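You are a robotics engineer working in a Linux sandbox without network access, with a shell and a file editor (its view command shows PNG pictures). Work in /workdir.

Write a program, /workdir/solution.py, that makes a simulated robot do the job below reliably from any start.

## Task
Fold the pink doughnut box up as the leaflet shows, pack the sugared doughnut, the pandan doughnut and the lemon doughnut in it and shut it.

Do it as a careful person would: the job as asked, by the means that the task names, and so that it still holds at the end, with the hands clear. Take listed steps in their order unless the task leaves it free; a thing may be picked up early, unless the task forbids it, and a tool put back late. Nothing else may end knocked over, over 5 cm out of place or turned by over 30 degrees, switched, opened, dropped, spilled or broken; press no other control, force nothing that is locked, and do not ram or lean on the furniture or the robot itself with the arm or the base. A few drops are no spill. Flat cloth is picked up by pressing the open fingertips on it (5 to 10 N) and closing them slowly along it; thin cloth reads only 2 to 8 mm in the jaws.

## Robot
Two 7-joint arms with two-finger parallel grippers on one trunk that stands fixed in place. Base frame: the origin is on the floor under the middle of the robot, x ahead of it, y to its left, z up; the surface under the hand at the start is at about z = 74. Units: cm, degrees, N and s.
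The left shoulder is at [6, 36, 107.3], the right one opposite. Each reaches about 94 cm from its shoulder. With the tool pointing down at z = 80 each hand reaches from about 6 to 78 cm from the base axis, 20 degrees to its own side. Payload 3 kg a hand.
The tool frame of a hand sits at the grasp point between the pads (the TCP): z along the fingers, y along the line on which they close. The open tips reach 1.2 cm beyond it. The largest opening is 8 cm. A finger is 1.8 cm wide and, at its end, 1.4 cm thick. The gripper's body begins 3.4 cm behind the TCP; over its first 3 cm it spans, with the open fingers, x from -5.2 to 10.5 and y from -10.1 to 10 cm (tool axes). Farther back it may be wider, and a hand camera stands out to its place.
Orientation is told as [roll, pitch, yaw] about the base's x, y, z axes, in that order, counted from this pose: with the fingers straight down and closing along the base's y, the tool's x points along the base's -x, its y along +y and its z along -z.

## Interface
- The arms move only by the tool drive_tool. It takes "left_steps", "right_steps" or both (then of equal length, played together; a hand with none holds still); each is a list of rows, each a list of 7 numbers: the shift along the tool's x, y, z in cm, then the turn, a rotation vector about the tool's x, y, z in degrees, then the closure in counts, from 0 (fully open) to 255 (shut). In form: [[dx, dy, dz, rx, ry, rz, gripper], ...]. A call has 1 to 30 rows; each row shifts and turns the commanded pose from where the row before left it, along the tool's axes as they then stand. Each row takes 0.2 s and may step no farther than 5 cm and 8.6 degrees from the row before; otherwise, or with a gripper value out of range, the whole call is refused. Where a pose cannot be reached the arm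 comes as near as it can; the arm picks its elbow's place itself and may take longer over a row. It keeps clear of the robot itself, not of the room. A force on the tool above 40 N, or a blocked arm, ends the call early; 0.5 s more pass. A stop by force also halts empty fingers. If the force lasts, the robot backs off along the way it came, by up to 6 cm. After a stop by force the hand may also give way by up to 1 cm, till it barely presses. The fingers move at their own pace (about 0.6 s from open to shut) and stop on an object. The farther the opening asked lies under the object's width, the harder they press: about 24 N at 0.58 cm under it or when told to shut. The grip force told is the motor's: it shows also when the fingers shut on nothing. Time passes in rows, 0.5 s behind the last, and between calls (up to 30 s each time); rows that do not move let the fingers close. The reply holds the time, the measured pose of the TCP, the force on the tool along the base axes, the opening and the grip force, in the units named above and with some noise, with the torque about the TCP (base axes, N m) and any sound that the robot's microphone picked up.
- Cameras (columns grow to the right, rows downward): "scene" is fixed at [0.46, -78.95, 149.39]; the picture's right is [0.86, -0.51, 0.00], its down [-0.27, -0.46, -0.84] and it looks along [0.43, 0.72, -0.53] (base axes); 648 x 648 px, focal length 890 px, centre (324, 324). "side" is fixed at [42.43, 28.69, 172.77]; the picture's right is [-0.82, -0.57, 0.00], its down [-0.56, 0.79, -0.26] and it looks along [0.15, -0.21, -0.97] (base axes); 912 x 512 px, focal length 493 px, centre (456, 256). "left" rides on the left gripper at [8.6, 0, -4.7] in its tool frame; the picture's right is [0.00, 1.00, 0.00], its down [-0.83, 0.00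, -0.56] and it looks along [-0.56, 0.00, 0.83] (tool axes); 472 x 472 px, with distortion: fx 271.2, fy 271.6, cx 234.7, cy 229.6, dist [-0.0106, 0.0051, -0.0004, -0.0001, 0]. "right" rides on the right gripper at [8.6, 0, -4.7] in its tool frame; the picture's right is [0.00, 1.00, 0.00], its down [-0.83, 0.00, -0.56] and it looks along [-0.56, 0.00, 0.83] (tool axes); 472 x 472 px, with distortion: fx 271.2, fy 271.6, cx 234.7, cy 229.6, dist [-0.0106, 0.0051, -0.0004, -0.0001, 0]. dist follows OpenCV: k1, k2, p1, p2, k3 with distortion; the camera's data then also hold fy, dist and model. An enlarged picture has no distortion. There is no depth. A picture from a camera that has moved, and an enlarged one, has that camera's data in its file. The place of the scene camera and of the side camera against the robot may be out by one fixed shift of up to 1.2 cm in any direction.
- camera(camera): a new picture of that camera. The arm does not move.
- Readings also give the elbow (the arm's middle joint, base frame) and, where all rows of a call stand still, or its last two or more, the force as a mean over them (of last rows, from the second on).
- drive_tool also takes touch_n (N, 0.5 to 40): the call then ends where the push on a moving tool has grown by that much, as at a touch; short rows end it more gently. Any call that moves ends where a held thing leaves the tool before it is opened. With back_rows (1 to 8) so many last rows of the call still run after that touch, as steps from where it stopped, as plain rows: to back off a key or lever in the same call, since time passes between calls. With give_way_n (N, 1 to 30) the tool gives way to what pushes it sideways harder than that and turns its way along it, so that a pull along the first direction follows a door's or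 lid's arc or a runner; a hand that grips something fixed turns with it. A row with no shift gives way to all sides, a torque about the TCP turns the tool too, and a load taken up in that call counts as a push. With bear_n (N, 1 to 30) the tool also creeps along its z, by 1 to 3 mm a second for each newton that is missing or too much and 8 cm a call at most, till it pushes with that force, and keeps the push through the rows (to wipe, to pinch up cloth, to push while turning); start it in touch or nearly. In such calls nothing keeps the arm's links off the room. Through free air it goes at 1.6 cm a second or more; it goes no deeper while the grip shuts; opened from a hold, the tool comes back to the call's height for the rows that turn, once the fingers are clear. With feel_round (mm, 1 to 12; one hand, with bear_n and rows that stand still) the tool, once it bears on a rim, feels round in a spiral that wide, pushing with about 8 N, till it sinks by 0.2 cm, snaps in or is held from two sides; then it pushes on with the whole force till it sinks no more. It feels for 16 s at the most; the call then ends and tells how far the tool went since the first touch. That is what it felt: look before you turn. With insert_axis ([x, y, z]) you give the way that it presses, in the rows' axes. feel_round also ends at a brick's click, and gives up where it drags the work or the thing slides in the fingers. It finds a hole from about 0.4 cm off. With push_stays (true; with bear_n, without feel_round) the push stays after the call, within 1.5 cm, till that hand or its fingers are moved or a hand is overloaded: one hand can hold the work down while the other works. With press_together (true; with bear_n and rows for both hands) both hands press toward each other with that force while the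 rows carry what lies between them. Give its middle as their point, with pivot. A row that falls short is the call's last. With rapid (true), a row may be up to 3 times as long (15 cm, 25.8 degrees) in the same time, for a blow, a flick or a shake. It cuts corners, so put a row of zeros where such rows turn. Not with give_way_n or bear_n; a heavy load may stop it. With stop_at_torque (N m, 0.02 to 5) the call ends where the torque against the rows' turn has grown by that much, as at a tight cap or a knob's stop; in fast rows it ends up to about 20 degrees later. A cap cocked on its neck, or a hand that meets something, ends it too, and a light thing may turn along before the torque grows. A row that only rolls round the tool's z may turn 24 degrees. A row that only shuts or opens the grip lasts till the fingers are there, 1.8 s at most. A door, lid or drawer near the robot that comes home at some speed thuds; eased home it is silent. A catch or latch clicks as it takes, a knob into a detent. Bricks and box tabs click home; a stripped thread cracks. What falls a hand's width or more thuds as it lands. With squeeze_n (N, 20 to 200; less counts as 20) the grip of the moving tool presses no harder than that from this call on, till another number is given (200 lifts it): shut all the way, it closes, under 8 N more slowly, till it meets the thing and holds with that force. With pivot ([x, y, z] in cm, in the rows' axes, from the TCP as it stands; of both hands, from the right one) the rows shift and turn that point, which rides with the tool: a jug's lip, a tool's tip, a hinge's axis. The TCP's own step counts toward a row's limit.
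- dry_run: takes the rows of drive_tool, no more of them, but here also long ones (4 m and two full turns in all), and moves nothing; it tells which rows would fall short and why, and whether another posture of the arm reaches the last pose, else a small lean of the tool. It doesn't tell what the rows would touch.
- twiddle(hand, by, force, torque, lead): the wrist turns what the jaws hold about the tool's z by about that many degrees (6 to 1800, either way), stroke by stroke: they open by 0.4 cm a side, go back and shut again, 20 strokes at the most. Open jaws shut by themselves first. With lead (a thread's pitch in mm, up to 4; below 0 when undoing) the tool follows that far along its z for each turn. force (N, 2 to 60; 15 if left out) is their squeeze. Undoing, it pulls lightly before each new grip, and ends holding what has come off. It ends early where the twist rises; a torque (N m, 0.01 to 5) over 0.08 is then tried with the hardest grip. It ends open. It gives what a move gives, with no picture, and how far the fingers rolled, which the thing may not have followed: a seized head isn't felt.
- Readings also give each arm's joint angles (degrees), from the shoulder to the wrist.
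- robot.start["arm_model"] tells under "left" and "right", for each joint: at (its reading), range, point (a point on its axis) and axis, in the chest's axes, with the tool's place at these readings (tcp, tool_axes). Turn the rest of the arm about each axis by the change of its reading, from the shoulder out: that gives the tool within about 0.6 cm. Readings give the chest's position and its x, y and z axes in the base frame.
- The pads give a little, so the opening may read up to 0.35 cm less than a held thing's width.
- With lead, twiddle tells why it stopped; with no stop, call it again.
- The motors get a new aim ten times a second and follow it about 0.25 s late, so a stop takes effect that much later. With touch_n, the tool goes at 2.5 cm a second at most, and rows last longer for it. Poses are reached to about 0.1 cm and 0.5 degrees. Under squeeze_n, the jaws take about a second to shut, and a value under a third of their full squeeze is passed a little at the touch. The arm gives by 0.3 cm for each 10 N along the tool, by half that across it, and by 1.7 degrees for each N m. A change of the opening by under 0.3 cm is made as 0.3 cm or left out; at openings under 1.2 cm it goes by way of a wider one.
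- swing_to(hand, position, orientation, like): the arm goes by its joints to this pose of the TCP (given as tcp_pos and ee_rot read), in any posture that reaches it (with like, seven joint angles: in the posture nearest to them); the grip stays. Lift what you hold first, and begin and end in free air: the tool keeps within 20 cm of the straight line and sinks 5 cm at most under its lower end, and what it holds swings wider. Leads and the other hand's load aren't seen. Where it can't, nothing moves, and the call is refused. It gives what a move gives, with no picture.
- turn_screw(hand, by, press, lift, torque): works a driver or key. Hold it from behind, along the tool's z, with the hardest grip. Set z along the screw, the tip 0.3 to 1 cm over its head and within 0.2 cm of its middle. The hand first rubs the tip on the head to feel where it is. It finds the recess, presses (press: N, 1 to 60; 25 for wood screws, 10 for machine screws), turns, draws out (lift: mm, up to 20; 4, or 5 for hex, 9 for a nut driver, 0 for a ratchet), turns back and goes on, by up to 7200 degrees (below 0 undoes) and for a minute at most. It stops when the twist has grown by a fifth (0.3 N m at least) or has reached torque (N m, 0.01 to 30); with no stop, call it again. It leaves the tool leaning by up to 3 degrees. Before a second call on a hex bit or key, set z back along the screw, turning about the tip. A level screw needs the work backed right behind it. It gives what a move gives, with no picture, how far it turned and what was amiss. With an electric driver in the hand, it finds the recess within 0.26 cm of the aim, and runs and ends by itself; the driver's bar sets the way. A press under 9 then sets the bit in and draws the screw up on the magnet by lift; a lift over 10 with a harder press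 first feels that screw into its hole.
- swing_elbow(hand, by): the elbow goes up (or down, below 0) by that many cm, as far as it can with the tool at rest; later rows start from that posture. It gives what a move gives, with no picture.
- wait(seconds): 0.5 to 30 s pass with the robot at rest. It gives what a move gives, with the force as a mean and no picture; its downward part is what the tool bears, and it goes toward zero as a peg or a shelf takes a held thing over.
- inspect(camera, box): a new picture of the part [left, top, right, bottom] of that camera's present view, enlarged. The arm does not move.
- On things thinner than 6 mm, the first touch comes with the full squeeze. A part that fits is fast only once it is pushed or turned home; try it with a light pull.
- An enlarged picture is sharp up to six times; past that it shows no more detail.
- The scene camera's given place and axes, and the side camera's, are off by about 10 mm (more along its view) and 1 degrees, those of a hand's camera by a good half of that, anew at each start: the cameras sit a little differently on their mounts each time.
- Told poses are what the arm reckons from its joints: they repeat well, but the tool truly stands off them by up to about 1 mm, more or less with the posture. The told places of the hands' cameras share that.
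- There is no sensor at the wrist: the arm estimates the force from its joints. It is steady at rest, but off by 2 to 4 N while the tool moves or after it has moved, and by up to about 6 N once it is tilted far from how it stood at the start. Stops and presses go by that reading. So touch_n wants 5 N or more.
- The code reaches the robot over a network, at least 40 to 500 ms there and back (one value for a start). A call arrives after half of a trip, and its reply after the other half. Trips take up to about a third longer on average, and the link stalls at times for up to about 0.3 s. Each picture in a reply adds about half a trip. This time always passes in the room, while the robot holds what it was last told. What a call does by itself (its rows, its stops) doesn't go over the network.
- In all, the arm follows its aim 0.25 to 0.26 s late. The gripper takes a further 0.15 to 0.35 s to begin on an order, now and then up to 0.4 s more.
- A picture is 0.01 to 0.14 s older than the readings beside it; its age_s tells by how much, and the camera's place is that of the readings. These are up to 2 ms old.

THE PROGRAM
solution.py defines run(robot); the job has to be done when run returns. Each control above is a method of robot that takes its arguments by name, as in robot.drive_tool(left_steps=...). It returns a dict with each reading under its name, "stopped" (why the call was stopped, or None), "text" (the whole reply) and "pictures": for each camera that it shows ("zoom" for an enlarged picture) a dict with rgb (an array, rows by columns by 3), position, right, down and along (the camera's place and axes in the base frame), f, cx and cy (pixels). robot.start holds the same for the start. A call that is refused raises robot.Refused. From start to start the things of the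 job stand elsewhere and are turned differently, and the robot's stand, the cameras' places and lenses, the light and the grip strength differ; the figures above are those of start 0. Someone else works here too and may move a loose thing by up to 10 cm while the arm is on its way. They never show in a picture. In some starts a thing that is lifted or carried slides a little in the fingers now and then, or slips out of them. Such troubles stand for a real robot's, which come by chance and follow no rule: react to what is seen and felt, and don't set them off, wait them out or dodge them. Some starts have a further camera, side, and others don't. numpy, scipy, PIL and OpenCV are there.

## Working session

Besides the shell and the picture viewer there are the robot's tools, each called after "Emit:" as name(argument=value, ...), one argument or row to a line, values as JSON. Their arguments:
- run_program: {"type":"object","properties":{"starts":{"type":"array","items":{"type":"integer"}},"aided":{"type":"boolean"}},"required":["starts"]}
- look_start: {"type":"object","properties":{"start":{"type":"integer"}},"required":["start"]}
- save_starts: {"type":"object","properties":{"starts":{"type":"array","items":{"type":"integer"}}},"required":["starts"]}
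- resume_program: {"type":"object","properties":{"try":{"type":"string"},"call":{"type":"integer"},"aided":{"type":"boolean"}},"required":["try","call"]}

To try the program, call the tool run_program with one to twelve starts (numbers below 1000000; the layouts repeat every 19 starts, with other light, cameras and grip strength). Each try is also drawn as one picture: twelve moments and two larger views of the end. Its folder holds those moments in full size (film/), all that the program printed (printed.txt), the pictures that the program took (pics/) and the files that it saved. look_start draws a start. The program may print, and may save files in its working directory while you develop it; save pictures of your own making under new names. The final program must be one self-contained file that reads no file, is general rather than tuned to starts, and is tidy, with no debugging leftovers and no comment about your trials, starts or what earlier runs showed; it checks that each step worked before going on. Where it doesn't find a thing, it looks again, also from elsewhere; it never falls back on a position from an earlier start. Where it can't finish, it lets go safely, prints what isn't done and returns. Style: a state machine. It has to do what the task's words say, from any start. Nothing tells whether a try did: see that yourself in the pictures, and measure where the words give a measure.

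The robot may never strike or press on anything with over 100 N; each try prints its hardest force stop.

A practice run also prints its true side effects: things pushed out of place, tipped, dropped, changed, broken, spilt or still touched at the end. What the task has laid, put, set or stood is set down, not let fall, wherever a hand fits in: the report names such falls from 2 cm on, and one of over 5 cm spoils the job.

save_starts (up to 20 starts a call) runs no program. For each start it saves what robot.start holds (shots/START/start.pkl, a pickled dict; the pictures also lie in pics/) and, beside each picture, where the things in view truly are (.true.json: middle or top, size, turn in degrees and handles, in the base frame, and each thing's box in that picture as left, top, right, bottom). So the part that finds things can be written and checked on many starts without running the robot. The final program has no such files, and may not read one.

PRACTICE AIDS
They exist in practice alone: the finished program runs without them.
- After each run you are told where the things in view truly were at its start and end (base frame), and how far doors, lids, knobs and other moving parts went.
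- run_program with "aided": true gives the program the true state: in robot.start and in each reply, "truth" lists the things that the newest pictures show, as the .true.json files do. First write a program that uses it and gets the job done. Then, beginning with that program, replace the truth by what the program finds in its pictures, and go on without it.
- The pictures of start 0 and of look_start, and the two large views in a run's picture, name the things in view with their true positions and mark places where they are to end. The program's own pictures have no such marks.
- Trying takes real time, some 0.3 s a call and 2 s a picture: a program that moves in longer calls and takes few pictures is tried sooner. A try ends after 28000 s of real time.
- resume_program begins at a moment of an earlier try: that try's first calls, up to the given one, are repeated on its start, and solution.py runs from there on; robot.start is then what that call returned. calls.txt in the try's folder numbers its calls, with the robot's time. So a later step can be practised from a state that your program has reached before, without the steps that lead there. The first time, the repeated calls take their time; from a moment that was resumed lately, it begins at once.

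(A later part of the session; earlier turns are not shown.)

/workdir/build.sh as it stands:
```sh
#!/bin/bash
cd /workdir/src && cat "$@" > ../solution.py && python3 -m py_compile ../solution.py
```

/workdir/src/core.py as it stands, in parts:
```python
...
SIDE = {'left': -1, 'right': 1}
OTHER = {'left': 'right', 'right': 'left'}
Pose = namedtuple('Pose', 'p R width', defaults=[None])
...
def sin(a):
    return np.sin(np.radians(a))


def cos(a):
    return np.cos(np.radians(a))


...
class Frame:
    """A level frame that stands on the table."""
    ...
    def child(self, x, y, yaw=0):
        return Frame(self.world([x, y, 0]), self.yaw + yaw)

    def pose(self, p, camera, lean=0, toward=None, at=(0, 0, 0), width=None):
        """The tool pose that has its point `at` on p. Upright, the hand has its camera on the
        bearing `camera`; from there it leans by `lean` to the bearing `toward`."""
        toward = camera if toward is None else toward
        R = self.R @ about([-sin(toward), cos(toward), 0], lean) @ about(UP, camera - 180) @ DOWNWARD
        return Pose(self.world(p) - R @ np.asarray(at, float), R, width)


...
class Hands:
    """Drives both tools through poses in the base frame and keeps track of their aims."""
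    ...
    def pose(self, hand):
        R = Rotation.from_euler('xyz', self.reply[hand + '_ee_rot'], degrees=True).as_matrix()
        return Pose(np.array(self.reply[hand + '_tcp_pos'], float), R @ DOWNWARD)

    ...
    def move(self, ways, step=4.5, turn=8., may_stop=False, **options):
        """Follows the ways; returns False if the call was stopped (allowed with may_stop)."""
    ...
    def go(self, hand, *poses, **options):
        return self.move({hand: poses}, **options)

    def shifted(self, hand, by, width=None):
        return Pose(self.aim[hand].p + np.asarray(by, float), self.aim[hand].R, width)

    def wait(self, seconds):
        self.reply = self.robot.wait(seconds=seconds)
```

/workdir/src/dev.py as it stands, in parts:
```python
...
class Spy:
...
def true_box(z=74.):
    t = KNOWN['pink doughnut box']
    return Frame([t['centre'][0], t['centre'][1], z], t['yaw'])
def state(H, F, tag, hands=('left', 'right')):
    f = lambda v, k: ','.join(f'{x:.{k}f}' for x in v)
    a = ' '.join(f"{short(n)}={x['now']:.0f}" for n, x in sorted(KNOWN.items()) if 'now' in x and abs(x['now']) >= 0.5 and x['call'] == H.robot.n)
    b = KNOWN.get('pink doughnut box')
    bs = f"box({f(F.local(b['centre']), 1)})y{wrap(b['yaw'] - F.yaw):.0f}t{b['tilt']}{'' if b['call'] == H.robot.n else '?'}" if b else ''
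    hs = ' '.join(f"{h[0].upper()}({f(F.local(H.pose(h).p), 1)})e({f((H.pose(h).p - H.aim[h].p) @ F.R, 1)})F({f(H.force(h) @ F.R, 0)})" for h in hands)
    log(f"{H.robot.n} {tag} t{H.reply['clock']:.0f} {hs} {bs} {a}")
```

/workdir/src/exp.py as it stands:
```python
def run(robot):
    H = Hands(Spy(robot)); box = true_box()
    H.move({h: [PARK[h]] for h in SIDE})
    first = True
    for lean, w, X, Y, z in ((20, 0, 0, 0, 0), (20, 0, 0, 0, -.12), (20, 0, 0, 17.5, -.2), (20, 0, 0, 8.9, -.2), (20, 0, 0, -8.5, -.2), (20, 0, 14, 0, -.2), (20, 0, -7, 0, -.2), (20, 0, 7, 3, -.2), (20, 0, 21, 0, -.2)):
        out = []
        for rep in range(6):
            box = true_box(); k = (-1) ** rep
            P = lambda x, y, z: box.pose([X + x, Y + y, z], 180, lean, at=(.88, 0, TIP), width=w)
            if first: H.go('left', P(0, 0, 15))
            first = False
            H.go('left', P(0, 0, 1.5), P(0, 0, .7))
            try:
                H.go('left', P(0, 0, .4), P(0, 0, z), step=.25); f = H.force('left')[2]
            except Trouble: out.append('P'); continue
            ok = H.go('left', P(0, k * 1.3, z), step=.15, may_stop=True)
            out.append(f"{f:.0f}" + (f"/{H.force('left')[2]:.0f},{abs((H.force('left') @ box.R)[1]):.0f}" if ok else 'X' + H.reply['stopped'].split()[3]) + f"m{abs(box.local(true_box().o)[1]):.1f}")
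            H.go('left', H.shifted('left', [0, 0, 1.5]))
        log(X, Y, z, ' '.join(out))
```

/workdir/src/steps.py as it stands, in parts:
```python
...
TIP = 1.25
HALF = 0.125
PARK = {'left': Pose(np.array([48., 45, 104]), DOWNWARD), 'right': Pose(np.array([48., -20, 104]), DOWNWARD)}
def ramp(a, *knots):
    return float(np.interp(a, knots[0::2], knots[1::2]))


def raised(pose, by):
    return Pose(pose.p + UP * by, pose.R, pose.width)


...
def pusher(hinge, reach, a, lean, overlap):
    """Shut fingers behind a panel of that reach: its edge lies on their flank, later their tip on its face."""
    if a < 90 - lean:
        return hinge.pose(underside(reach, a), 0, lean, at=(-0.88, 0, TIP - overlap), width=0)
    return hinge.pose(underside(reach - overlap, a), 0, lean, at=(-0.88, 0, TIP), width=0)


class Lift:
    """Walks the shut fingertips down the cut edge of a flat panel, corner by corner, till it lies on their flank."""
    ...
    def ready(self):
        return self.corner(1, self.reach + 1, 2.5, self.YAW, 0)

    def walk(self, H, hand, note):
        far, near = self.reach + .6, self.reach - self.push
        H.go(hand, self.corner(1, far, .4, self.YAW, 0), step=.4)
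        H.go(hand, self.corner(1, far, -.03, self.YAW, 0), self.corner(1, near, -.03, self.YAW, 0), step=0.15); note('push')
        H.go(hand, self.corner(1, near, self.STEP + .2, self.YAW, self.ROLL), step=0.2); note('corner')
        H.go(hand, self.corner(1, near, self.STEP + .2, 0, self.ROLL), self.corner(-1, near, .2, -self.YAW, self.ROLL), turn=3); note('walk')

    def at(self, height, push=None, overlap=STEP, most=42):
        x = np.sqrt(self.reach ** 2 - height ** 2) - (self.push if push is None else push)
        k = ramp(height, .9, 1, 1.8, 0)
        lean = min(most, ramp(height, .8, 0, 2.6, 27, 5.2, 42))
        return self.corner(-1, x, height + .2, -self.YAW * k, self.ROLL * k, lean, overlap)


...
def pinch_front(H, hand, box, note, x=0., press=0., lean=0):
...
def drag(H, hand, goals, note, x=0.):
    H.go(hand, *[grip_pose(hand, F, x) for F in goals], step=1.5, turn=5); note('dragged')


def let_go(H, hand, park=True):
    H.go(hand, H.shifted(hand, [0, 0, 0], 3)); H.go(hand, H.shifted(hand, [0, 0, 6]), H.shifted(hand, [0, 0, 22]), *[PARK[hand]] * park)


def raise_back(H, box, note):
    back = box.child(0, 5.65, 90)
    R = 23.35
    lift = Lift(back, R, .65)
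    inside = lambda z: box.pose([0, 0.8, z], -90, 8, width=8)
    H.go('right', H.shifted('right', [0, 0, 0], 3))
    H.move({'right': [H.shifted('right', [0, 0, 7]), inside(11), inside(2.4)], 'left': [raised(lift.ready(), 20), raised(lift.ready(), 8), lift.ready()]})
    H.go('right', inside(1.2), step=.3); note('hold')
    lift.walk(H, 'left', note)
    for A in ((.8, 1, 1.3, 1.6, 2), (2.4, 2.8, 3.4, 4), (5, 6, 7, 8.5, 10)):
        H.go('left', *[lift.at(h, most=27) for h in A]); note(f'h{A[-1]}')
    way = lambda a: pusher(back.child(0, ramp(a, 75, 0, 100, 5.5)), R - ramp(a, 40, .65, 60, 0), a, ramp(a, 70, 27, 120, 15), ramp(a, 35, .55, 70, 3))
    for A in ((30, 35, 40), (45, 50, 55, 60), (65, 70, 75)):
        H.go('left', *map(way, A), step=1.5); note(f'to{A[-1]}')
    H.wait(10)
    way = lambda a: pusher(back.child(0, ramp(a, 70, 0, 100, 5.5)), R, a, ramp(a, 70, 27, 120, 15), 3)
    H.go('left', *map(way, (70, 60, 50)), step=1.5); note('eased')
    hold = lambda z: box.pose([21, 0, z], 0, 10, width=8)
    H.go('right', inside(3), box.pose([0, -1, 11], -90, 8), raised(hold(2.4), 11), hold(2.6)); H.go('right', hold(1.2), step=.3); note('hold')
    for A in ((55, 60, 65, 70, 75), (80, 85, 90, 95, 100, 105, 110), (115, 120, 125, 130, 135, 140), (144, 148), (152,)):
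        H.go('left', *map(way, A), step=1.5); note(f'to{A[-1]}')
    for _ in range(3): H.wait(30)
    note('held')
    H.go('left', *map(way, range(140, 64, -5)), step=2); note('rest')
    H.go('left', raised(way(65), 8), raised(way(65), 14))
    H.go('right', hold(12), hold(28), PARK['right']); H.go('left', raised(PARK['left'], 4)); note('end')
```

```bash
cd /workdir; python3 - <<'E'
s=open('src/steps.py').read()
i=s.index('def raise_back')
s=s[:i]+'''def holder(box, x, y, bearing, lean, depth):
    """Open fingers that press on the card with the lower edges of their tips."""
    return box.pose([x, y, 2 * HALF - depth], bearing, lean, at=(.88, 0, TIP), width=8)


def raise_front(H, box, note):
    front = box.child(3.0, -5.65, -90)
    lift = Lift(front, 6.5, .8)
    base = lambda d: holder(box, -2.5, 0, 135, 25, d)
    H.move({'left': [base(-20), base(-1)], 'right': [raised(lift.ready(), 18), lift.ready()]})
    H.go('left', base(.3), step=.3); note('hold')
    lift.walk(H, 'right', note)
    H.go('right', *[lift.at(6.5 * sin(a), ramp(a, 25, .8, 45, .4), ramp(a, 25, .55, 60, 1.3), 27) for a in (7, 9, 11, 13, 15, 17, 19, 22, 25, 28, 31, 35, 40, 45, 50, 55, 60)]); note('up')
    H.go('right', *[pusher(front, 6.5, a, 27, 1.0) for a in (50, 40, 30, 20)], step=1); note('rest')


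def crease_front(H, box, note, top, seconds):
    front = box.child(3.0, -5.65, -90)
    wall = lambda d: holder(box, -4, 9.5, 135, 25, d)
    H.go('left', holder(box, -2.5, 0, 135, 25, -1.5), wall(-1.5), wall(-.6)); H.go('left', wall(.5), step=0.3); note('rehold')
    way = lambda a: pusher(front, 6.5, a, ramp(a, 70, 27, 120, 15), 1.3)
    H.go('right', *map(way, np.arange(25, top + 1, 5)), step=1); note(f'to{top}')
    for _ in range(seconds // 30): H.wait(30)
    H.go('right', *map(way, np.arange(top - 5, 59, -10)), step=1.5); note('back')
    H.move({'right': [H.shifted('right', [0, 0, 20]), PARK['right']], 'left': [wall(-22), PARK['left']]}); note('end')


def raise_back(H, box, note, top=150, seconds=90):
    back = box.child(0, 5.65, 90)
    R = 23.35
    lift = Lift(back, R, .65)
    inside = lambda d: holder(box, 0, 1.8, -90, 8, d)
    H.move({'right': [inside(-20), inside(-10), inside(-1)], 'left': [raised(lift.ready(), 20), raised(lift.ready(), 8), lift.ready()]})
    H.go('right', inside(.28), step=.3); note('hold')
    lift.walk(H, 'left', note)
    for A in ((.8, 1, 1.3, 1.6, 2), (2.4, 2.8, 3.4, 4), (5, 6, 7, 8.5, 10)):
        H.go('left', *[lift.at(h, most=27) for h in A]); note(f'h{A[-1]}')
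    way = lambda a: pusher(back.child(0, ramp(a, 75, 0, 100, 5.5)), R - ramp(a, 40, .65, 60, 0), a, ramp(a, 70, 27, 120, 15), ramp(a, 35, .55, 70, 3))
    for A in ((30, 35, 40), (45, 50, 55, 60), (65, 70, 75)):
        H.go('left', *map(way, A), step=1.5); note(f'to{A[-1]}')
    H.wait(10)
    way = lambda a: pusher(back.child(0, ramp(a, 70, 0, 100, 5.5)), R, a, ramp(a, 70, 27, 120, 15), 3)
    H.go('left', *map(way, (70, 60, 50)), step=1.5); note('eased')
    hold = lambda d: holder(box, 21, 0, 0, 10, d)
    H.go('right', inside(-2), holder(box, 0, -1, -90, 8, -10), hold(-12), hold(-1)); H.go('right', hold(.5), step=.3); note('hold')
    for A in ((55, 60, 65, 70, 75), (80, 85, 90, 95, 100, 105, 110), (115, 120, 125, 130, 135, 140), (144, 148), (top,)):
        H.go('left', *map(way, A), step=1.5); note(f'to{A[-1]}')
    for _ in range(seconds // 30): H.wait(30)
    note('held')
    H.go('left', *map(way, range(140, 64, -5)), step=2); note('rest')
    H.go('left', raised(way(65), 8), raised(way(65), 14))
    H.go('right', hold(-12), hold(-28), PARK['right']); H.go('left', raised(PARK['left'], 4)); note('end')
'''
open('src/steps.py','w').write(s)
open('src/exp.py','w').write('''
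def run(robot):
    H = Hands(Spy(robot)); box = true_box()
    note = lambda tag: state(H, box, tag)
    H.move({h: [PARK[h]] for h in SIDE})
    raise_front(H, box, note)
    box = true_box()
    crease_front(H, box, note, 150, 60)
    box = true_box()
    pinch_front(H, 'left', box, note)
    path = [Frame(box.o + (np.array([41, 20, 74]) - box.o) * k, box.yaw + (-45 - box.yaw) * k) for k in np.linspace(0, 1, 6)]; box = path[-1]
    drag(H, 'left', path, note); let_go(H, 'left')
    box = true_box()
    raise_back(H, box, note)
''')
E
./build.sh core.py dev.py steps.py exp.py
```

```text
(no output)
```

Emit:
run_program(
  starts=[5],
  aided=true,
)

```text
start 5: the program ran to its end; ended at 291 s after 49 calls; force stops 0; side effects: none; picture: runs/031_start5/film.png
truly, at the start (base frame, cm): pink doughnut box middle [43.1, 25.9, 74.1], turned -90.0 degrees; sugared doughnut middle [41.5, -21.7, 76.3], turned -46.0 degrees; pink doughnut box inside top [43.5, 25.9, 74.3], turned -90.0 degrees; pandan doughnut middle [47.8, -15.5, 76.3], turned -46.0 degrees; lemon doughnut middle [54.1, -9.4, 76.3], turned -46.0 degrees; pink doughnut box front wall middle [34.2, 25.8, 74.1], turned to 0.0 degrees (shut 90.0, open 0.0); pink doughnut box back wall middle [52.0, 25.9, 74.1], turned to -0.0 degrees (shut 90.0, open 0.0); pink doughnut box left outer wall middle [43.0, 40.0, 74.1], turned to -0.0 degrees (shut 90.0, open 0.0); serving board middle [47.8, -15.5, 74.6], turned -46.0 degrees; pink doughnut box left front ear middle [34.3, 38.8, 74.1], turned to -0.0 degrees (shut 90.0, open 0.0); pink doughnut box left back ear middle [51.8, 38.9, 74.1], turned to 0.0 degrees (shut 90.0, open 0.0); pink doughnut box left wall top middle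 [43.0, 43.5, 74.1], turned to 0.0 degrees (shut 90.0, open 0.0); pink doughnut box right outer wall middle [43.2, 11.8, 74.1], turned to -0.0 degrees (shut 90.0, open 0.0); pink doughnut box left inner wall middle [43.0, 47.1, 74.1], turned to 0.0 degrees (shut 90.0, open 0.0); pink doughnut box right front ear middle [34.4, 12.8, 74.1], turned to -0.0 degrees (shut 90.0, open 0.0); pink doughnut box lid middle [60.7, 25.9, 74.1], turned to -0.0 degrees (shut 90.0, open 0.0)
truly, at the end (base frame, cm): pink doughnut box middle [38.2, 17.4, 74.2], turned -39.0 degrees; sugared doughnut middle [41.5, -21.7, 76.3], turned -46.0 degrees; pink doughnut box inside top [38.4, 17.7, 74.3], turned -39.0 degrees; pandan doughnut middle [47.8, -15.5, 76.3], turned -46.0 degrees; lemon doughnut middle [54.1, -9.4, 76.3], turned -46.0 degrees; pink doughnut box tuck flap middle [43.1, 23.5, 94.2], turned to 1.3 degrees (shut 90.0, open 0.0); serving board middle [47.8, -15.5, 74.6], turned -46.0 degrees; pink doughnut box left lid wing middle [33.6, 31.0, 85.8], turned to 0.1 degrees (shut 90.0, open 0.0); pink doughnut box lid middle [43.0, 23.5, 85.8], turned to 17.5 degrees (shut 90.0, open 0.0); pink doughnut box right front ear middle [44.4, 4.4, 77.2], turned to -1.1 degrees (shut 90.0, open 0.0); pink doughnut box right lid wing middle [52.5, 15.9, 85.8], turned to 0.0 degrees (shut 90.0, open 0.0); pink doughnut box left back ear middle [32.2, 30.7, 77.1], turned to 0.1 degrees (shut 90.0, open 0.0); pink doughnut box back wall middle [42.3, 22.6, 77.3], turned to 71.6 degrees (shut 90.0, open 0.0); pink doughnut box right inner wall middle [54.7, 4.1, 74.2], turned to 0.3 degrees (shut 90.0, open 0.0); pink doughnut box right wall top middle [52.0, 6.3, 74.2], turned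 to -0.4 degrees (shut 90.0, open 0.0); pink doughnut box right outer wall middle [49.2, 8.6, 74.2], turned to 0.0 degrees (shut 90.0, open 0.0)
truly, parts that move: pink doughnut box front wall turns from 90 (shut) to 0 (open) degrees: 0 at the start, 0 to 135.9 on the way, 80.6 at the end; pink doughnut box back wall turns from 90 (shut) to 0 (open) degrees: -0 at the start, -0.1 to 74 on the way, 71.6 at the end; pink doughnut box left outer wall turns from 90 (shut) to 0 (open) degrees: -0 at the start, -0 to 0.5 on the way, 0 at the end; pink doughnut box left front ear turns from 90 (shut) to 0 (open) degrees: -0 at the start, -2.8 to -0 on the way, -1.1 at the end; pink doughnut box left back ear turns from 90 (shut) to 0 (open) degrees: 0 at the start, 0 to 0.2 on the way, 0.1 at the end; pink doughnut box left wall top turns from 90 (shut) to 0 (open) degrees: 0 at the start, 0 to 0 on the way, -0 at the end; pink doughnut box right outer wall turns from 90 (shut) to 0 (open) degrees: -0 at the start, -1.6 to 0.2 on the way, 0 at the end; pink doughnut box left inner wall turns from 90 (shut) to 0 (open) degrees: 0 at the start, 0 to 0 on the way, -0 at the end
```

```bash
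cd /workdir; ./lg 190
```

```text
3 hold t9 L(-2.3,-0.1,1.8)e(-0.0,0.0,0.3)F(-1,-2,9) R(3.1,-14.3,3.7)e(0.0,-0.0,-0.0)F(2,0,-1) box(0.0,0.0,0.1)y0t0 
5 push t15 L(-2.4,-0.0,1.8)e(-0.1,0.2,0.3)F(-2,2,9) R(3.2,-12.8,1.3)e(0.0,-0.4,0.1)F(3,-10,4) box(0.0,0.2,0.1)y1t0 
6 corner t16 L(-2.4,-0.0,1.8)e(-0.0,0.2,0.3)F(-2,2,9) R(3.1,-12.6,1.5)e(0.2,-0.1,-0.2)F(3,-7,-2) box(0.0,0.4,0.1)y1t0 front=4
7 walk t18 L(-2.3,0.0,1.8)e(-0.0,0.2,0.3)F(-3,3,8) R(2.7,-12.5,1.5)e(0.2,-0.1,-0.1)F(4,-6,0) box(0.0,0.5,0.1)y2t0 front=4
8 up t23 L(-2.3,0.0,1.8)e(-0.0,0.2,0.3)F(-2,3,8) R(3.0,-9.5,5.4)e(-0.0,-0.3,0.0)F(-1,-5,0) box(-0.2,1.2,0.1)y4t0 front=52
9 rest t25 L(-2.3,0.0,1.8)e(-0.0,0.2,0.3)F(-2,3,8) R(3.0,-12.7,2.0)e(-0.0,-0.0,-0.0)F(-1,0,-1) box(-0.1,1.2,0.1)y4t0 front=23
11 rehold t29 L(-3.8,9.3,1.7)e(0.0,0.0,0.5)F(-1,-6,14) R(2.1,-14.1,2.0)e(-0.0,-0.0,-0.0)F(-0,-1,0) box(0.0,0.0,0.2)y0t0 front=23
12 to150 t35 L(-3.9,9.7,1.8)e(-0.1,0.4,0.5)F(-2,4,9) R(3.0,-2.7,3.8)e(0.0,-0.3,0.0)F(3,-7,3) box(0.4,1.4,0.2)y5t0 front=136 LfrontE=-2 Louter=0 RfrontE=-2
15 back t100 L(-3.9,9.6,1.8)e(-0.1,0.3,0.5)F(-3,2,11) R(3.0,-9.4,5.4)e(0.0,-0.1,-0.1)F(-1,1,-1) box(0.4,1.4,0.2)y5t0 front=81 LfrontE=-1 RfrontE=-1
16 end t105 L(-18.7,5.1,30.0)e(-0.0,0.1,-0.0)F(-1,-2,-0) R(46.1,0.4,30.0)e(-0.0,-0.1,-0.0)F(0,-1,-1) box(0.4,1.3,0.2)y5t0 front=81 LfrontE=-1
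18 pinch t112 L(0.1,-5.6,4.0)e(0.1,0.1,0.1)F(-1,-1,-0) R(45.5,-4.8,30.0)e(-0.0,-0.1,-0.0)F(-0,-1,-0) box(-0.1,0.0,0.2)y0t0 front=90 LfrontE=-1 RfrontE=-1
19 dragged t115 L(0.2,-5.7,4.0)e(0.2,0.0,0.1)F(-2,-0,-0) R(33.2,-23.4,30.0)e(-0.1,-0.0,-0.0)F(-2,-1,-0) box(0.1,0.1,0.2)y1t0 front=90 LfrontE=-1 RfrontE=-1
23 hold t127 L(-0.1,31.0,3.9)e(0.1,-0.0,0.1)F(-1,-1,1) R(-0.1,2.4,1.8)e(-0.1,-0.1,0.5)F(-1,-2,10) box(0.0,0.0,0.2)y0t0 front=81 LfrontE=-1 RfrontE=-1
25 push t133 L(-0.1,29.6,1.4)e(0.1,0.2,0.2)F(-1,6,0) R(-0.1,2.4,1.8)e(-0.1,-0.1,0.5)F(-1,-2,10) box(0.0,-0.3,0.2)y0t0 front=84 LfrontE=-1 RfrontE=-1
26 corner t134 L(0.1,29.5,1.9)e(0.1,0.0,0.1)F(-2,3,0) R(-0.0,2.4,1.7)e(-0.0,-0.1,0.3)F(1,-4,9) box(-0.0,-0.4,0.1)y0t0 back=1 front=90 LfrontE=-1 lid=1 RfrontE=-1
27 walk t136 L(0.4,29.5,1.8)e(0.0,0.0,0.1)F(-3,2,1) R(-0.0,2.4,1.7)e(-0.0,-0.1,0.3)F(1,-4,9) box(-0.0,-0.4,0.1)y0t0 back=1 front=90 LfrontE=-1 lid=1 RfrontE=-1
28 h2 t138 L(0.1,29.3,2.8)e(0.1,0.0,0.2)F(-3,3,-1) R(-0.0,2.3,1.7)e(-0.0,-0.1,0.3)F(1,-6,9) box(0.0,-0.6,0.1)y0t0 back=3 front=91 LfrontE=-1 lid=3 RfrontE=-1
29 h4 t140 L(0.1,29.1,4.6)e(0.1,-0.0,0.2)F(-2,4,-0) R(-0.0,2.4,1.7)e(-0.0,-0.1,0.3)F(1,-6,9) box(0.0,-0.6,0.1)y0t0 back=6 front=91 LfrontE=-1 lid=6 RfrontE=-1 tuck=1
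30 h10 t142 L(0.0,27.2,10.5)e(0.0,0.0,0.1)F(-2,1,-1) R(-0.0,2.4,1.7)e(-0.0,-0.1,0.3)F(1,-3,8) box(0.0,-0.6,0.1)y0t0 back=16 front=91 LfrontE=-1 lid=12 RfrontE=-1 tuck=4
31 to40 t144 L(0.0,24.1,14.8)e(0.0,0.0,0.2)F(-1,4,2) R(-0.0,2.4,1.7)e(-0.0,-0.1,0.3)F(1,-4,8) box(0.0,-0.6,0.1)y0t0 back=26 front=91 LfrontE=-1 lid=17 RfrontE=-1 tuck=6
32 to60 t146 L(0.0,17.7,19.0)e(0.0,-0.0,0.1)F(-2,1,-0) R(-0.0,2.4,1.7)e(-0.0,-0.1,0.3)F(1,-3,8) box(0.0,-0.6,0.1)y0t0 back=33 front=91 LfrontE=-1 lid=34 RfrontE=-1 tuck=6
33 to75 t148 L(0.0,12.4,20.6)e(0.0,-0.0,0.1)F(-3,1,-1) R(-0.0,2.4,1.7)e(-0.0,-0.1,0.3)F(1,-3,8) box(0.0,-0.6,0.1)y0t0 back=49 front=91 LfrontE=-1 lid=34 RfrontE=-1 tuck=5
35 eased t162 L(0.0,20.7,16.1)e(0.0,-0.1,0.1)F(-3,0,-1) R(-0.0,2.4,1.7)e(-0.0,-0.1,0.3)F(1,-3,9) box(0.0,-0.6,0.1)y0t0 back=33 front=91 LfrontE=-1 lid=21 RfrontE=-1 tuck=2
37 hold t168 L(0.0,20.7,16.1)e(0.0,-0.1,0.1)F(-2,0,-1) R(20.4,-0.1,1.6)e(0.0,-0.1,0.5)F(-2,-3,13) box(0.0,-2.0,0.2)y1t0 back=31 front=81 lid=20 RfrontE=-1 tuck=2
38 to75 t171 L(-0.9,12.4,20.6)e(0.0,-0.0,0.1)F(-1,1,-2) R(20.3,-0.0,1.6)e(-0.1,-0.0,0.5)F(-2,-1,12) box(-0.1,-2.8,0.2)y3t0 back=48 front=81 lid=28 RfrontE=-1 Rinner=1 Router=-2 Rtop=0 tuck=2
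39 to110 t175 L(-5.4,-0.0,20.4)e(0.1,-0.0,0.2)F(-1,1,2) R(20.3,-0.0,1.6)e(-0.1,-0.0,0.5)F(-3,-1,14) box(-0.2,-4.0,0.2)y6t0 back=74 lid=34 RfrontE=-1 Rinner=0 tuck=2
40 to140 t178 L(-5.4,-8.7,14.4)e(0.1,-0.1,0.1)F(-3,2,1) R(20.3,-0.0,1.6)e(-0.1,-0.0,0.5)F(-3,-1,14) box(-0.2,-4.0,0.2)y6t0 front=81 LfrontE=-1 lid=30 RfrontE=-1 tuck=2
41 to148 t179 L(-5.5,-10.4,12.1)e(0.0,-0.1,0.1)F(-2,-0,2) R(20.3,-0.0,1.6)e(-0.1,-0.0,0.5)F(-3,-1,14) box(-0.2,-4.0,0.2)y6t0 front=81 LfrontE=-1 lid=31 RfrontE=-1 tuck=2
42 to150 t180 L(-5.4,-10.8,11.5)e(0.1,-0.1,0.1)F(-1,-0,1) R(20.3,-0.0,1.6)e(-0.1,-0.0,0.5)F(-3,-1,14) box(-0.2,-4.0,0.2)y6t0 front=81 LfrontE=-1 lid=29 RfrontE=-1 tuck=2
45 held t273 L(-5.4,-10.8,11.5)e(0.1,-0.1,0.1)F(-2,-0,1) R(20.3,-0.0,1.6)e(-0.1,-0.0,0.5)F(-2,-1,14) box(-0.2,-4.0,0.2)y6t0 front=81 LfrontE=-1 lid=28 RfrontE=-1 tuck=1
46 rest t279 L(0.0,15.7,19.3)e(0.0,0.0,0.1)F(-3,-0,2) R(20.3,0.0,1.6)e(-0.1,-0.0,0.5)F(-3,-1,14) box(-0.2,-4.0,0.2)y6t0 back=72 front=81 lid=18 RfrontE=-1 tuck=1
49 end t291 L(-12.7,22.5,34.1)e(0.0,-0.0,0.1)F(-2,-0,1) R(33.2,-23.5,29.9)e(-0.1,-0.1,-0.1)F(0,-0,1) box(-0.1,-4.0,0.2)y6t0 back=72 lid=18 RfrontE=-1 tuck=1
```

View /workdir/runs/031_start5/film.png

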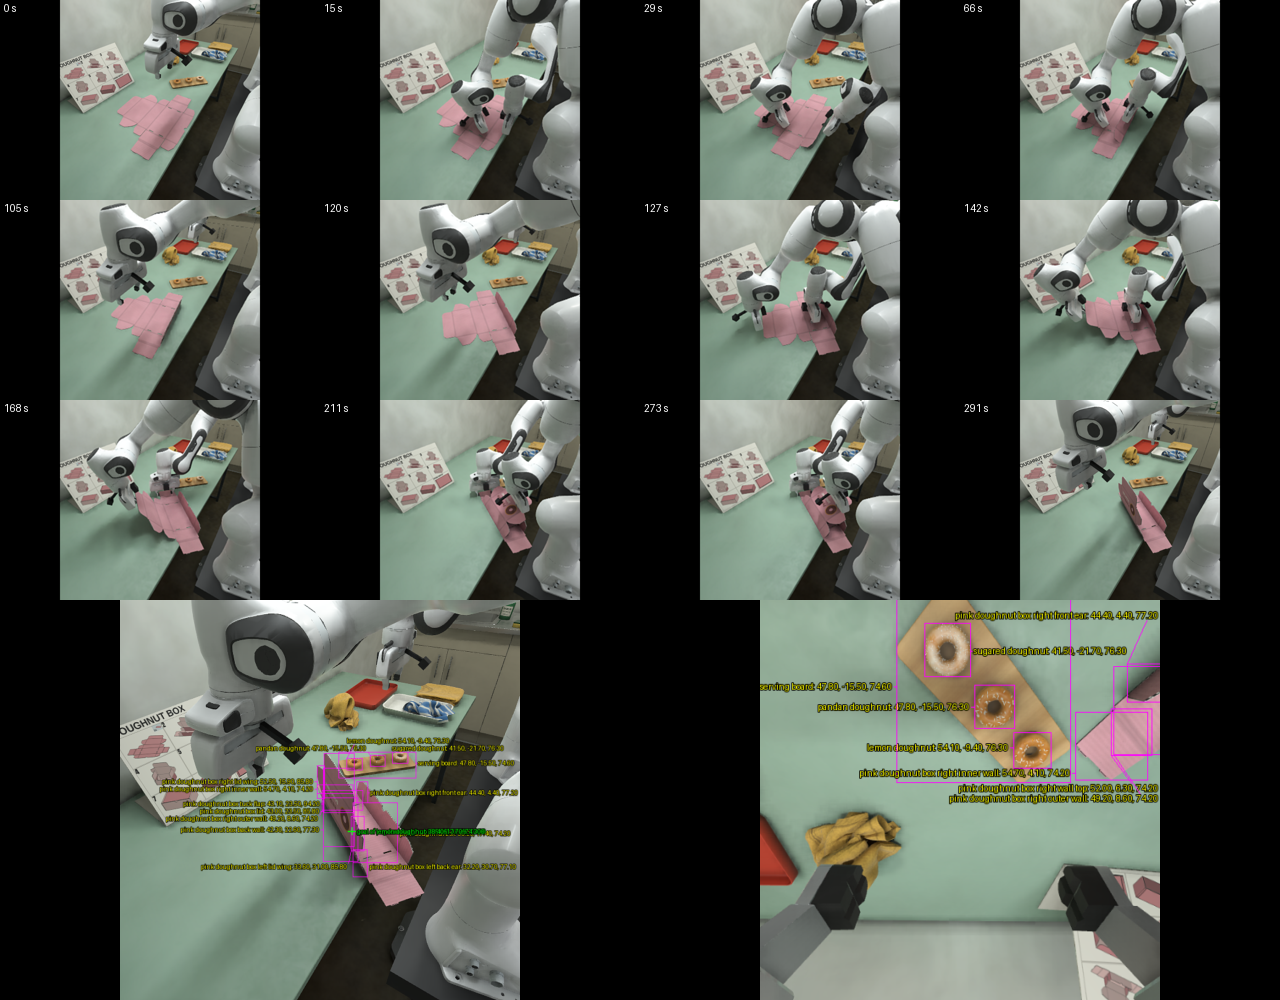

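```bash
cd /workdir; python3 - <<'E'
s=open('src/steps.py').read()
i=s.index('def raise_back')
s=s[:i]+'''def raise_back(H, box, note, top=80):
    back = box.child(0, 5.65, 90)
    R = 23.35
    lift = Lift(back, R, .65)
    inside = lambda d: holder(box, 0, 2.4, -90, 6, d)
    H.move({'right': [inside(-20), inside(-10), inside(-1)], 'left': [raised(lift.ready(), 20), raised(lift.ready(), 8), lift.ready()]})
    H.go('right', inside(.28), step=.3); note('hold')
    lift.walk(H, 'left', note)
    H.go('left', *[lift.at(h, most=27) for h in (.8, 1, 1.3, 1.6, 2, 2.4, 2.8, 3.4, 4, 5, 6, 7, 8.5, 10)]); note('up')
    way = lambda a: pusher(back, R - ramp(a, 40, .65, 70, .3), a, 27, ramp(a, 35, .55, 55, 1.2, 64, 1.2, 75, 3))
    for A in ((30, 35, 40), (45, 50, 55, 60), range(65, top + 1, 5)):
        H.go('left', *map(way, A), step=1.5); note(f'to{A[-1]}')
    H.wait(30)
    way = lambda a: pusher(back, R, a, 27, 3)
    H.go('left', *map(way, range(70, 29, -10)), step=1.5); note('eased')
    away = pusher(back, R + 3, 30, 27, 3)
    H.go('left', away, raised(away, 20))
    H.go('right', inside(-8), inside(-25), PARK['right']); note('end')


def crease_back(H, box, note, start, top, seconds):
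    back = box.child(-1, 5.65, 90)
    hold = lambda d: holder(box, 20, 0, 0, 25, d)
    way = lambda a: pusher(back, 23.35, a, ramp(a, 120, 30, 140, 18), 23.35 - ramp(a, 95, 20, 110, 17, 120, 12, 128, 8, 134, 5.5))
    first = pusher(back, 26, start, 30, 3)
    H.move({'right': [hold(-25), hold(-1), hold(-1)], 'left': [Pose(np.array([*first.p[:2], 104]), first.R, 0), first, way(start)]})
    H.go('right', hold(.7), step=.3); note('hold')
    for A in (range(start, 96, 5), range(100, 121, 4), range(122, 135, 2), range(136, top + 1, 2)):
        H.go('left', *map(way, A), step=1.5); note(f'to{A[-1]}')
    for _ in range(seconds // 30): H.wait(30)
    H.go('left', *map(way, [*range(top - 4, 99, -4), 90, 80, 70]), step=2.5); note('rest')
    H.go('left', raised(way(70), 8), raised(way(70), 12))
    H.go('right', hold(-12), hold(-28), PARK['right']); H.go('left', raised(PARK['left'], 4)); note('end')
'''
open('src/steps.py','w').write(s)
open('src/exp.py','w').write('''
def run(robot):
    H = Hands(Spy(robot)); box = true_box()
    note = lambda tag: state(H, box, tag)
    crease_back(H, box, note, 65, 146, 60)
''')
E
./build.sh core.py dev.py steps.py exp.py
```

```text
(no output)
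```

Emit:
resume_program(
  try="runs/031_start5",
  call=49,
  aided=true,
)

```text
start 5: the program ran to its end; ended at 388 s after 12 calls; force stops 0; side effects: none; picture: runs/032_start5/film.png
truly, at the start (base frame, cm): pink doughnut box middle [43.1, 25.9, 74.1], turned -90.0 degrees; sugared doughnut middle [41.5, -21.7, 76.3], turned -46.0 degrees; pink doughnut box inside top [43.5, 25.9, 74.3], turned -90.0 degrees; pandan doughnut middle [47.8, -15.5, 76.3], turned -46.0 degrees; lemon doughnut middle [54.1, -9.4, 76.3], turned -46.0 degrees; pink doughnut box front wall middle [34.2, 25.8, 74.1], turned to 0.0 degrees (shut 90.0, open 0.0); pink doughnut box back wall middle [52.0, 25.9, 74.1], turned to -0.0 degrees (shut 90.0, open 0.0); pink doughnut box left outer wall middle [43.0, 40.0, 74.1], turned to -0.0 degrees (shut 90.0, open 0.0); serving board middle [47.8, -15.5, 74.6], turned -46.0 degrees; pink doughnut box left front ear middle [34.3, 38.8, 74.1], turned to -0.0 degrees (shut 90.0, open 0.0); pink doughnut box left back ear middle [51.8, 38.9, 74.1], turned to 0.0 degrees (shut 90.0, open 0.0); pink doughnut box left wall top middle [43.0, 43.5, 74.1], turned to 0.0 degrees (shut 90.0, open 0.0); pink doughnut box right outer wall middle [43.2, 11.8, 74.1], turned to -0.0 degrees (shut 90.0, open 0.0); pink doughnut box left inner wall middle [43.0, 47.1, 74.1], turned to 0.0 degrees (shut 90.0, open 0.0); pink doughnut box right front ear middle [34.4, 12.8, 74.1], turned to -0.0 degrees (shut 90.0, open 0.0); pink doughnut box lid middle [60.7, 25.9, 74.1], turned to -0.0 degrees (shut 90.0, open 0.0)
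truly, at the end (base frame, cm): pink doughnut box middle [38.2, 17.3, 74.2], turned -39.0 degrees; sugared doughnut middle [41.5, -21.7, 76.3], turned -46.0 degrees; pink doughnut box inside top [38.5, 17.6, 74.3], turned -39.0 degrees; pandan doughnut middle [47.8, -15.5, 76.3], turned -46.0 degrees; lemon doughnut middle [54.1, -9.4, 76.3], turned -46.0 degrees; serving board middle [47.8, -15.5, 74.6], turned -46.0 degrees; pink doughnut box tuck flap middle [40.0, 19.6, 94.2], turned to 0.5 degrees (shut 90.0, open 0.0); pink doughnut box left lid wing middle [31.7, 28.6, 86.0], turned to 0.1 degrees (shut 90.0, open 0.0); pink doughnut box lid middle [41.2, 21.1, 86.0], turned to 16.2 degrees (shut 90.0, open 0.0); pink doughnut box right front ear middle [44.5, 4.3, 77.2], turned to -1.0 degrees (shut 90.0, open 0.0); pink doughnut box left back ear middle [31.7, 30.0, 77.3], turned to -1.3 degrees (shut 90.0, open 0.0); pink doughnut box right lid wing middle [50.7, 13.6, 86.0], turned to 0.0 degrees (shut 90.0, open 0.0); pink doughnut box back wall middle [41.9, 21.9, 77.4], turned to 86.6 degrees (shut 90.0, open 0.0); pink doughnut box right inner wall middle [54.8, 4.1, 74.2], turned to 0.4 degrees (shut 90.0, open 0.0); pink doughnut box right wall top middle [52.1, 6.3, 74.2], turned to -0.3 degrees (shut 90.0, open 0.0); pink doughnut box right outer wall middle [49.2, 8.5, 74.2], turned to 0.0 degrees (shut 90.0, open 0.0)
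truly, parts that move: pink doughnut box front wall turns from 90 (shut) to 0 (open) degrees: 0 at the start, 0 to 135.9 on the way, 79.9 at the end; pink doughnut box back wall turns from 90 (shut) to 0 (open) degrees: -0 at the start, -0.1 to 143.2 on the way, 86.6 at the end; pink doughnut box left outer wall turns from 90 (shut) to 0 (open) degrees: -0 at the start, -0 to 0.5 on the way, -0 at the end; pink doughnut box left front ear turns from 90 (shut) to 0 (open) degrees: -0 at the start, -2.8 to -0 on the way, -1.1 at the end; pink doughnut box left back ear turns from 90 (shut) to 0 (open) degrees: 0 at the start, -14.9 to 0.2 on the way, -1.3 at the end; pink doughnut box left wall top turns from 90 (shut) to 0 (open) degrees: 0 at the start, 0 to 0 on the way, -0 at the end; pink doughnut box right outer wall turns from 90 (shut) to 0 (open) degrees: -0 at the start, -1.6 to 0.2 on the way, 0 at the end; pink doughnut box left inner wall turns from 90 (shut) to 0 (open) degrees: 0 at the start, 0 to 0 on the way, -0 at the end
```

```bash
cd /workdir; ./lg 190
```

```text
2 hold t299 L(-1.1,15.6,18.9)e(-0.1,-0.0,0.0)F(-4,1,-1) R(20.0,0.2,1.8)e(0.3,0.2,0.7)F(-3,-6,21) box(0.0,0.0,0.2)y0t0 back=72 front=81 lid=18 RfrontE=-1 tuck=1
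3 to95 t302 L(-1.1,5.4,20.8)e(-0.1,-0.0,0.1)F(-2,-0,-0) R(20.0,0.2,1.8)e(0.3,0.2,0.7)F(-2,-6,19) box(0.0,0.0,0.2)y0t0 back=83 front=81 lid=18 RfrontE=-1 tuck=1
4 to120 t305 L(-1.1,1.0,11.4)e(-0.1,-0.1,0.1)F(-3,1,1) R(20.0,0.2,1.8)e(0.3,0.2,0.7)F(-3,-5,20) box(0.0,0.0,0.2)y0t0 back=109 front=81 lid=23 RfrontE=-1 Rinner=1 Rtop=-1 tuck=1
5 to134 t308 L(-1.1,3.1,5.1)e(-0.1,-0.1,0.1)F(-1,-0,3) R(20.0,0.2,1.8)e(0.3,0.2,0.7)F(-2,-5,19) box(-0.1,0.1,0.1)y0t0 back=134 front=80 lid=16 RfrontE=-1 Rinner=1 Rtop=-0
6 to146 t310 L(-1.1,2.5,4.7)e(-0.1,0.1,0.5)F(-4,5,12) R(20.0,0.2,1.8)e(0.3,0.2,0.7)F(-2,-5,19) box(0.0,0.0,0.1)y0t0 back=141 front=80 LbackE=-7 lid=16 RbackE=-7 RfrontE=-1 Rinner=1 Rtop=-0
9 rest t376 L(-1.1,13.9,19.5)e(-0.1,-0.1,0.0)F(-2,1,-0) R(20.0,0.2,1.8)e(0.3,0.2,0.7)F(-2,-4,19) box(0.1,-0.1,0.2)y1t0 back=87 front=80 lid=16 RbackE=-1 RfrontE=-1 Rinner=1 tuck=0
12 end t387 L(-9.8,27.7,34.0)e(-0.0,0.1,-0.0)F(-2,-1,1) R(31.1,-22.9,30.0)e(-0.0,0.0,-0.0)F(-1,-1,1) box(0.1,-0.1,0.2)y0t0 back=87 LbackE=-1 lid=16 RfrontE=-1 tuck=0
```

```bash
cd /workdir; python3 - <<'E'
s=open('src/steps.py').read()
s=s.replace("H.go('left', wall(.5), step=0.3)","H.go('left', wall(.7), step=0.3)")
s+='''

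class Side:
    """The box frame as seen from one of its ends: x points out of that end."""

    def __init__(self, box, hand):
        self.box, self.hand, self.other, self.k = box, hand, OTHER[hand], SIDE[hand]

    def bearing(self, b):
        return b if self.k > 0 else 180 - b

    def pose(self, p, camera, lean=0, toward=None, at=(0, 0, 0), width=None):
        toward = camera if toward is None else toward
        return self.box.pose([self.k * p[0], p[1], p[2]], self.bearing(camera), lean, self.bearing(toward), (at[0], self.k * at[1], at[2]), width)


def hold_front(H, S, note, x=-5., press=.35):
    g = lambda z, w: S.pose([x, -5.7, z], 180, 10, width=w)
    H.go(S.other, g(26, 4), g(9, 4)); H.go(S.other, g(4.2 + press, 4), g(4.2 + press, 0), step=1.5)
    H.go(S.other, g(4.2 + press, 0), g(4.2, 0), step=.2); note('pinch')


def front_ear(H, S, note, top=150, seconds=20):
    def way(e, z=3.7):
        n = np.array([-sin(e), cos(e)])
        touch = np.array([10.5, -5.65]) + 3.4 * np.array([cos(e), sin(e)]) - HALF * n
        return S.pose([*touch, z], -90, at=(-.88 * np.clip(cos(e) * 3, -1, 1), 4 + ramp(e, 0, .7, 20, 2.2), 0), width=8)
    H.go(S.hand, raised(way(-35), 20), raised(way(-35), 5)); H.go(S.hand, way(-35), step=2)
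    for A in (range(-20, 91, 10), range(100, top + 1, 10)):
        H.go(S.hand, *map(way, A), step=1); note(f'ear{A[-1]}')
    H.wait(seconds)
    H.go(S.hand, *map(way, range(top - 10, 49, -10)), step=1.5); note('rest')
    H.go(S.hand, S.pose([26, -5, 12], -90, width=8))


def back_ear(H, S, note, top=145, seconds=20):
    def way(e, r=None):
        r = ramp(e, 60, 3.8, 120, 3) if r is None else r
        touch = np.array([10.5, 5.65]) + r * np.array([cos(e), -sin(e)]) + HALF * np.array([sin(e), cos(e)])
        return S.pose([*touch, 2.9], 180, 58, 0, at=(.88, 1.38 * np.clip(cos(e) * 2, -1, 1) * SGN, TIP), width=0)
    SGN = -1
    first = way(-30)
    H.go(S.hand, S.pose([26, 0, 16], -90, width=0), S.pose([26, 4, 12], -135, 30, 0), S.pose([21, 9, 6], 180, 58, 0)); note('near')
    H.go(S.hand, first, step=1.5); note('behind')
    for A in (range(-20, 91, 10), range(95, 121, 5), range(125, top + 1, 5)):
        H.go(S.hand, *map(way, A), step=1); note(f'ear{A[-1]}')
    H.wait(seconds)
    H.go(S.hand, *map(way, range(top - 10, 49, -10)), step=1.5); note('rest')
    H.go(S.hand, S.pose([21, 2, 6], 180, 58, 0), S.pose([26, 0, 12], -135, 30, 0), S.pose([28, 0, 16], -90)); note('away')
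'''
open('src/steps.py','w').write(s)
open('src/exp.py','w').write('''
def move_to(H, hand, x, y, yaw, note):
    box = true_box()
    pinch_front(H, hand, box, note)
    path = [Frame(box.o + (np.array([x, y, 74]) - box.o) * k, box.yaw + (yaw - box.yaw) * k) for k in np.linspace(0, 1, 6)]
    drag(H, hand, path, lambda t: None); let_go(H, hand)

def run(robot):
    H = Hands(Spy(robot)); box = true_box()
    note = lambda tag: state(H, box, tag)
    quiet = lambda tag: note(tag) if tag in ('end', 'back', 'to150') else None
    H.move({h: [PARK[h]] for h in SIDE})
    raise_front(H, box, quiet)
    box = true_box()
    crease_front(H, box, quiet, 150, 60)
    move_to(H, 'left', 41, 20, -45, quiet)
    box = true_box()
    raise_back(H, box, note)
    box = true_box()
    crease_back(H, box, quiet, 30, 142, 60)
    move_to(H, 'left', 49, 24.5, -90, quiet)
    box = true_box(); S = Side(box, 'right')
    hold_front(H, S, note)
    front_ear(H, S, note)
    back_ear(H, S, note)
''')
E
./build.sh core.py dev.py steps.py exp.py; python3 - <<'E'
import sys; sys.path.insert(0,'/workdir')
exec(open('/workdir/src/core.py').read()); exec(open('/workdir/src/steps.py').read())
B=Frame([0,0,0],0)
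for h in SIDE:
    S=Side(B,h); print(h, S.pose([0,0,0],180,58,0).R.round(2).T.tolist(), S.pose([0,0,0],-90).R.round(2).T.tolist())
E
```

```text
left [[0.53, 0.0, 0.85], [0.0, -1.0, 0.0], [0.85, -0.0, -0.53]] [[-0.0, -1.0, 0.0], [-1.0, 0.0, 0.0], [0.0, 0.0, -1.0]]
right [[-0.53, 0.0, 0.85], [0.0, 1.0, 0.0], [-0.85, 0.0, -0.53]] [[0.0, -1.0, 0.0], [-1.0, -0.0, 0.0], [0.0, 0.0, -1.0]]
```

Emit:
run_program(
  starts=[5],
  aided=true,
)

```text
start 5: the program crashed; ended at 190 s after 35 calls; force stops 0; side effects: none; picture: runs/033_start5/film.png
truly, at the start (base frame, cm): pink doughnut box middle [43.1, 25.9, 74.1], turned -90.0 degrees; sugared doughnut middle [41.5, -21.7, 76.3], turned -46.0 degrees; pink doughnut box inside top [43.5, 25.9, 74.3], turned -90.0 degrees; pandan doughnut middle [47.8, -15.5, 76.3], turned -46.0 degrees; lemon doughnut middle [54.1, -9.4, 76.3], turned -46.0 degrees; pink doughnut box front wall middle [34.2, 25.8, 74.1], turned to 0.0 degrees (shut 90.0, open 0.0); pink doughnut box back wall middle [52.0, 25.9, 74.1], turned to -0.0 degrees (shut 90.0, open 0.0); pink doughnut box left outer wall middle [43.0, 40.0, 74.1], turned to -0.0 degrees (shut 90.0, open 0.0); serving board middle [47.8, -15.5, 74.6], turned -46.0 degrees; pink doughnut box left front ear middle [34.3, 38.8, 74.1], turned to -0.0 degrees (shut 90.0, open 0.0); pink doughnut box left back ear middle [51.8, 38.9, 74.1], turned to 0.0 degrees (shut 90.0, open 0.0); pink doughnut box left wall top middle [43.0, 43.5, 74.1], turned to 0.0 degrees (shut 90.0, open 0.0); pink doughnut box right outer wall middle [43.2, 11.8, 74.1], turned to -0.0 degrees (shut 90.0, open 0.0); pink doughnut box left inner wall middle [43.0, 47.1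, 74.1], turned to 0.0 degrees (shut 90.0, open 0.0); pink doughnut box right front ear middle [34.4, 12.8, 74.1], turned to -0.0 degrees (shut 90.0, open 0.0); pink doughnut box lid middle [60.7, 25.9, 74.1], turned to -0.0 degrees (shut 90.0, open 0.0)
truly, at the end (base frame, cm): pink doughnut box middle [43.3, 26.1, 74.1], turned -87.0 degrees; sugared doughnut middle [41.5, -21.7, 76.3], turned -46.0 degrees; pink doughnut box inside top [43.7, 26.1, 74.3], turned -87.0 degrees; pandan doughnut middle [47.8, -15.5, 76.3], turned -46.0 degrees; lemon doughnut middle [54.1, -9.4, 76.3], turned -46.0 degrees; pink doughnut box back wall middle [51.7, 26.5, 75.9], turned to 32.0 degrees (shut 90.0, open 0.0); pink doughnut box lid middle [58.7, 26.9, 81.1], turned to 7.0 degrees (shut 90.0, open 0.0); pink doughnut box tuck flap middle [65.1, 27.2, 86.4], turned to 1.4 degrees (shut 90.0, open 0.0); pink doughnut box right lid wing middle [59.3, 14.8, 81.1], turned to 0.1 degrees (shut 90.0, open 0.0); pink doughnut box left lid wing middle [58.0, 39.0, 81.1], turned to 0.1 degrees (shut 90.0, open 0.0); pink doughnut box right back ear middle [52.2, 13.5, 75.8], turned to 0.0 degrees (shut 90.0, open 0.0); pink doughnut box left back ear middle [50.9, 39.5, 75.8], turned to 0.1 degrees (shut 90.0, open 0.0); pink doughnut box front wall middle [34.4, 25.6, 74.3], turned to 2.3 degrees (shut 90.0, open 0.0); pink doughnut box right outer wall middle [44.0, 12.0, 74.2], turned to 0.0 degrees (shut 90.0, open 0.0); pink doughnut box left outer wall middle [42.5, 40.1, 74.2], turned to 0.0 degrees (shut 90.0, open 0.0); pink doughnut box right front ear middle [35.2, 12.6, 74.3], turned to -0.0 degrees (shut 90.0, open 0.0)
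truly, parts that move: pink doughnut box front wall turns from 90 (shut) to 0 (open) degrees: 0 at the start, 0 to 3.9 on the way, 2.3 at the end; pink doughnut box back wall turns from 90 (shut) to 0 (open) degrees: -0 at the start, -0 to 64.8 on the way, 32 at the end; pink doughnut box left outer wall turns from 90 (shut) to 0 (open) degrees: -0 at the start, -0 to 0.2 on the way, 0 at the end; pink doughnut box left front ear turns from 90 (shut) to 0 (open) degrees: -0 at the start, -0 to -0 on the way, 0 at the end; pink doughnut box left back ear turns from 90 (shut) to 0 (open) degrees: 0 at the start, 0 to 0.1 on the way, 0.1 at the end; pink doughnut box left wall top turns from 90 (shut) to 0 (open) degrees: 0 at the start, 0 to 0 on the way, -0 at the end; pink doughnut box right outer wall turns from 90 (shut) to 0 (open) degrees: -0 at the start, -0 to -0 on the way, 0 at the end; pink doughnut box left inner wall turns from 90 (shut) to 0 (open) degrees: 0 at the start, 0 to 0 on the way, -0 at the end
Traceback (most recent call last):
  File "solution.py", line 375, in run
    raise_back(H, box, note)
    ~~~~~~~~~~^^^^^^^^^^^^^^
  File "solution.py", line 293, in raise_back
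    H.go('right', inside(-8), inside(-25), PARK['right']); note('end')
    ~~~~^^^^^^^^^^^^^^^^^^^^^^^^^^^^^^^^^^^^^^^^^^^^^^^^^
  File "solution.py", line 127, in go
    return self.move({hand: poses}, **options)
           ~~~~~~~~~^^^^^^^^^^^^^^^^^^^^^^^^^^
  File "solution.py", line 116, in move
    raise Trouble(self.reply['stopped'] or 'a pose is out of reach')
<run_path>.Trouble: a pose is out of reach
```

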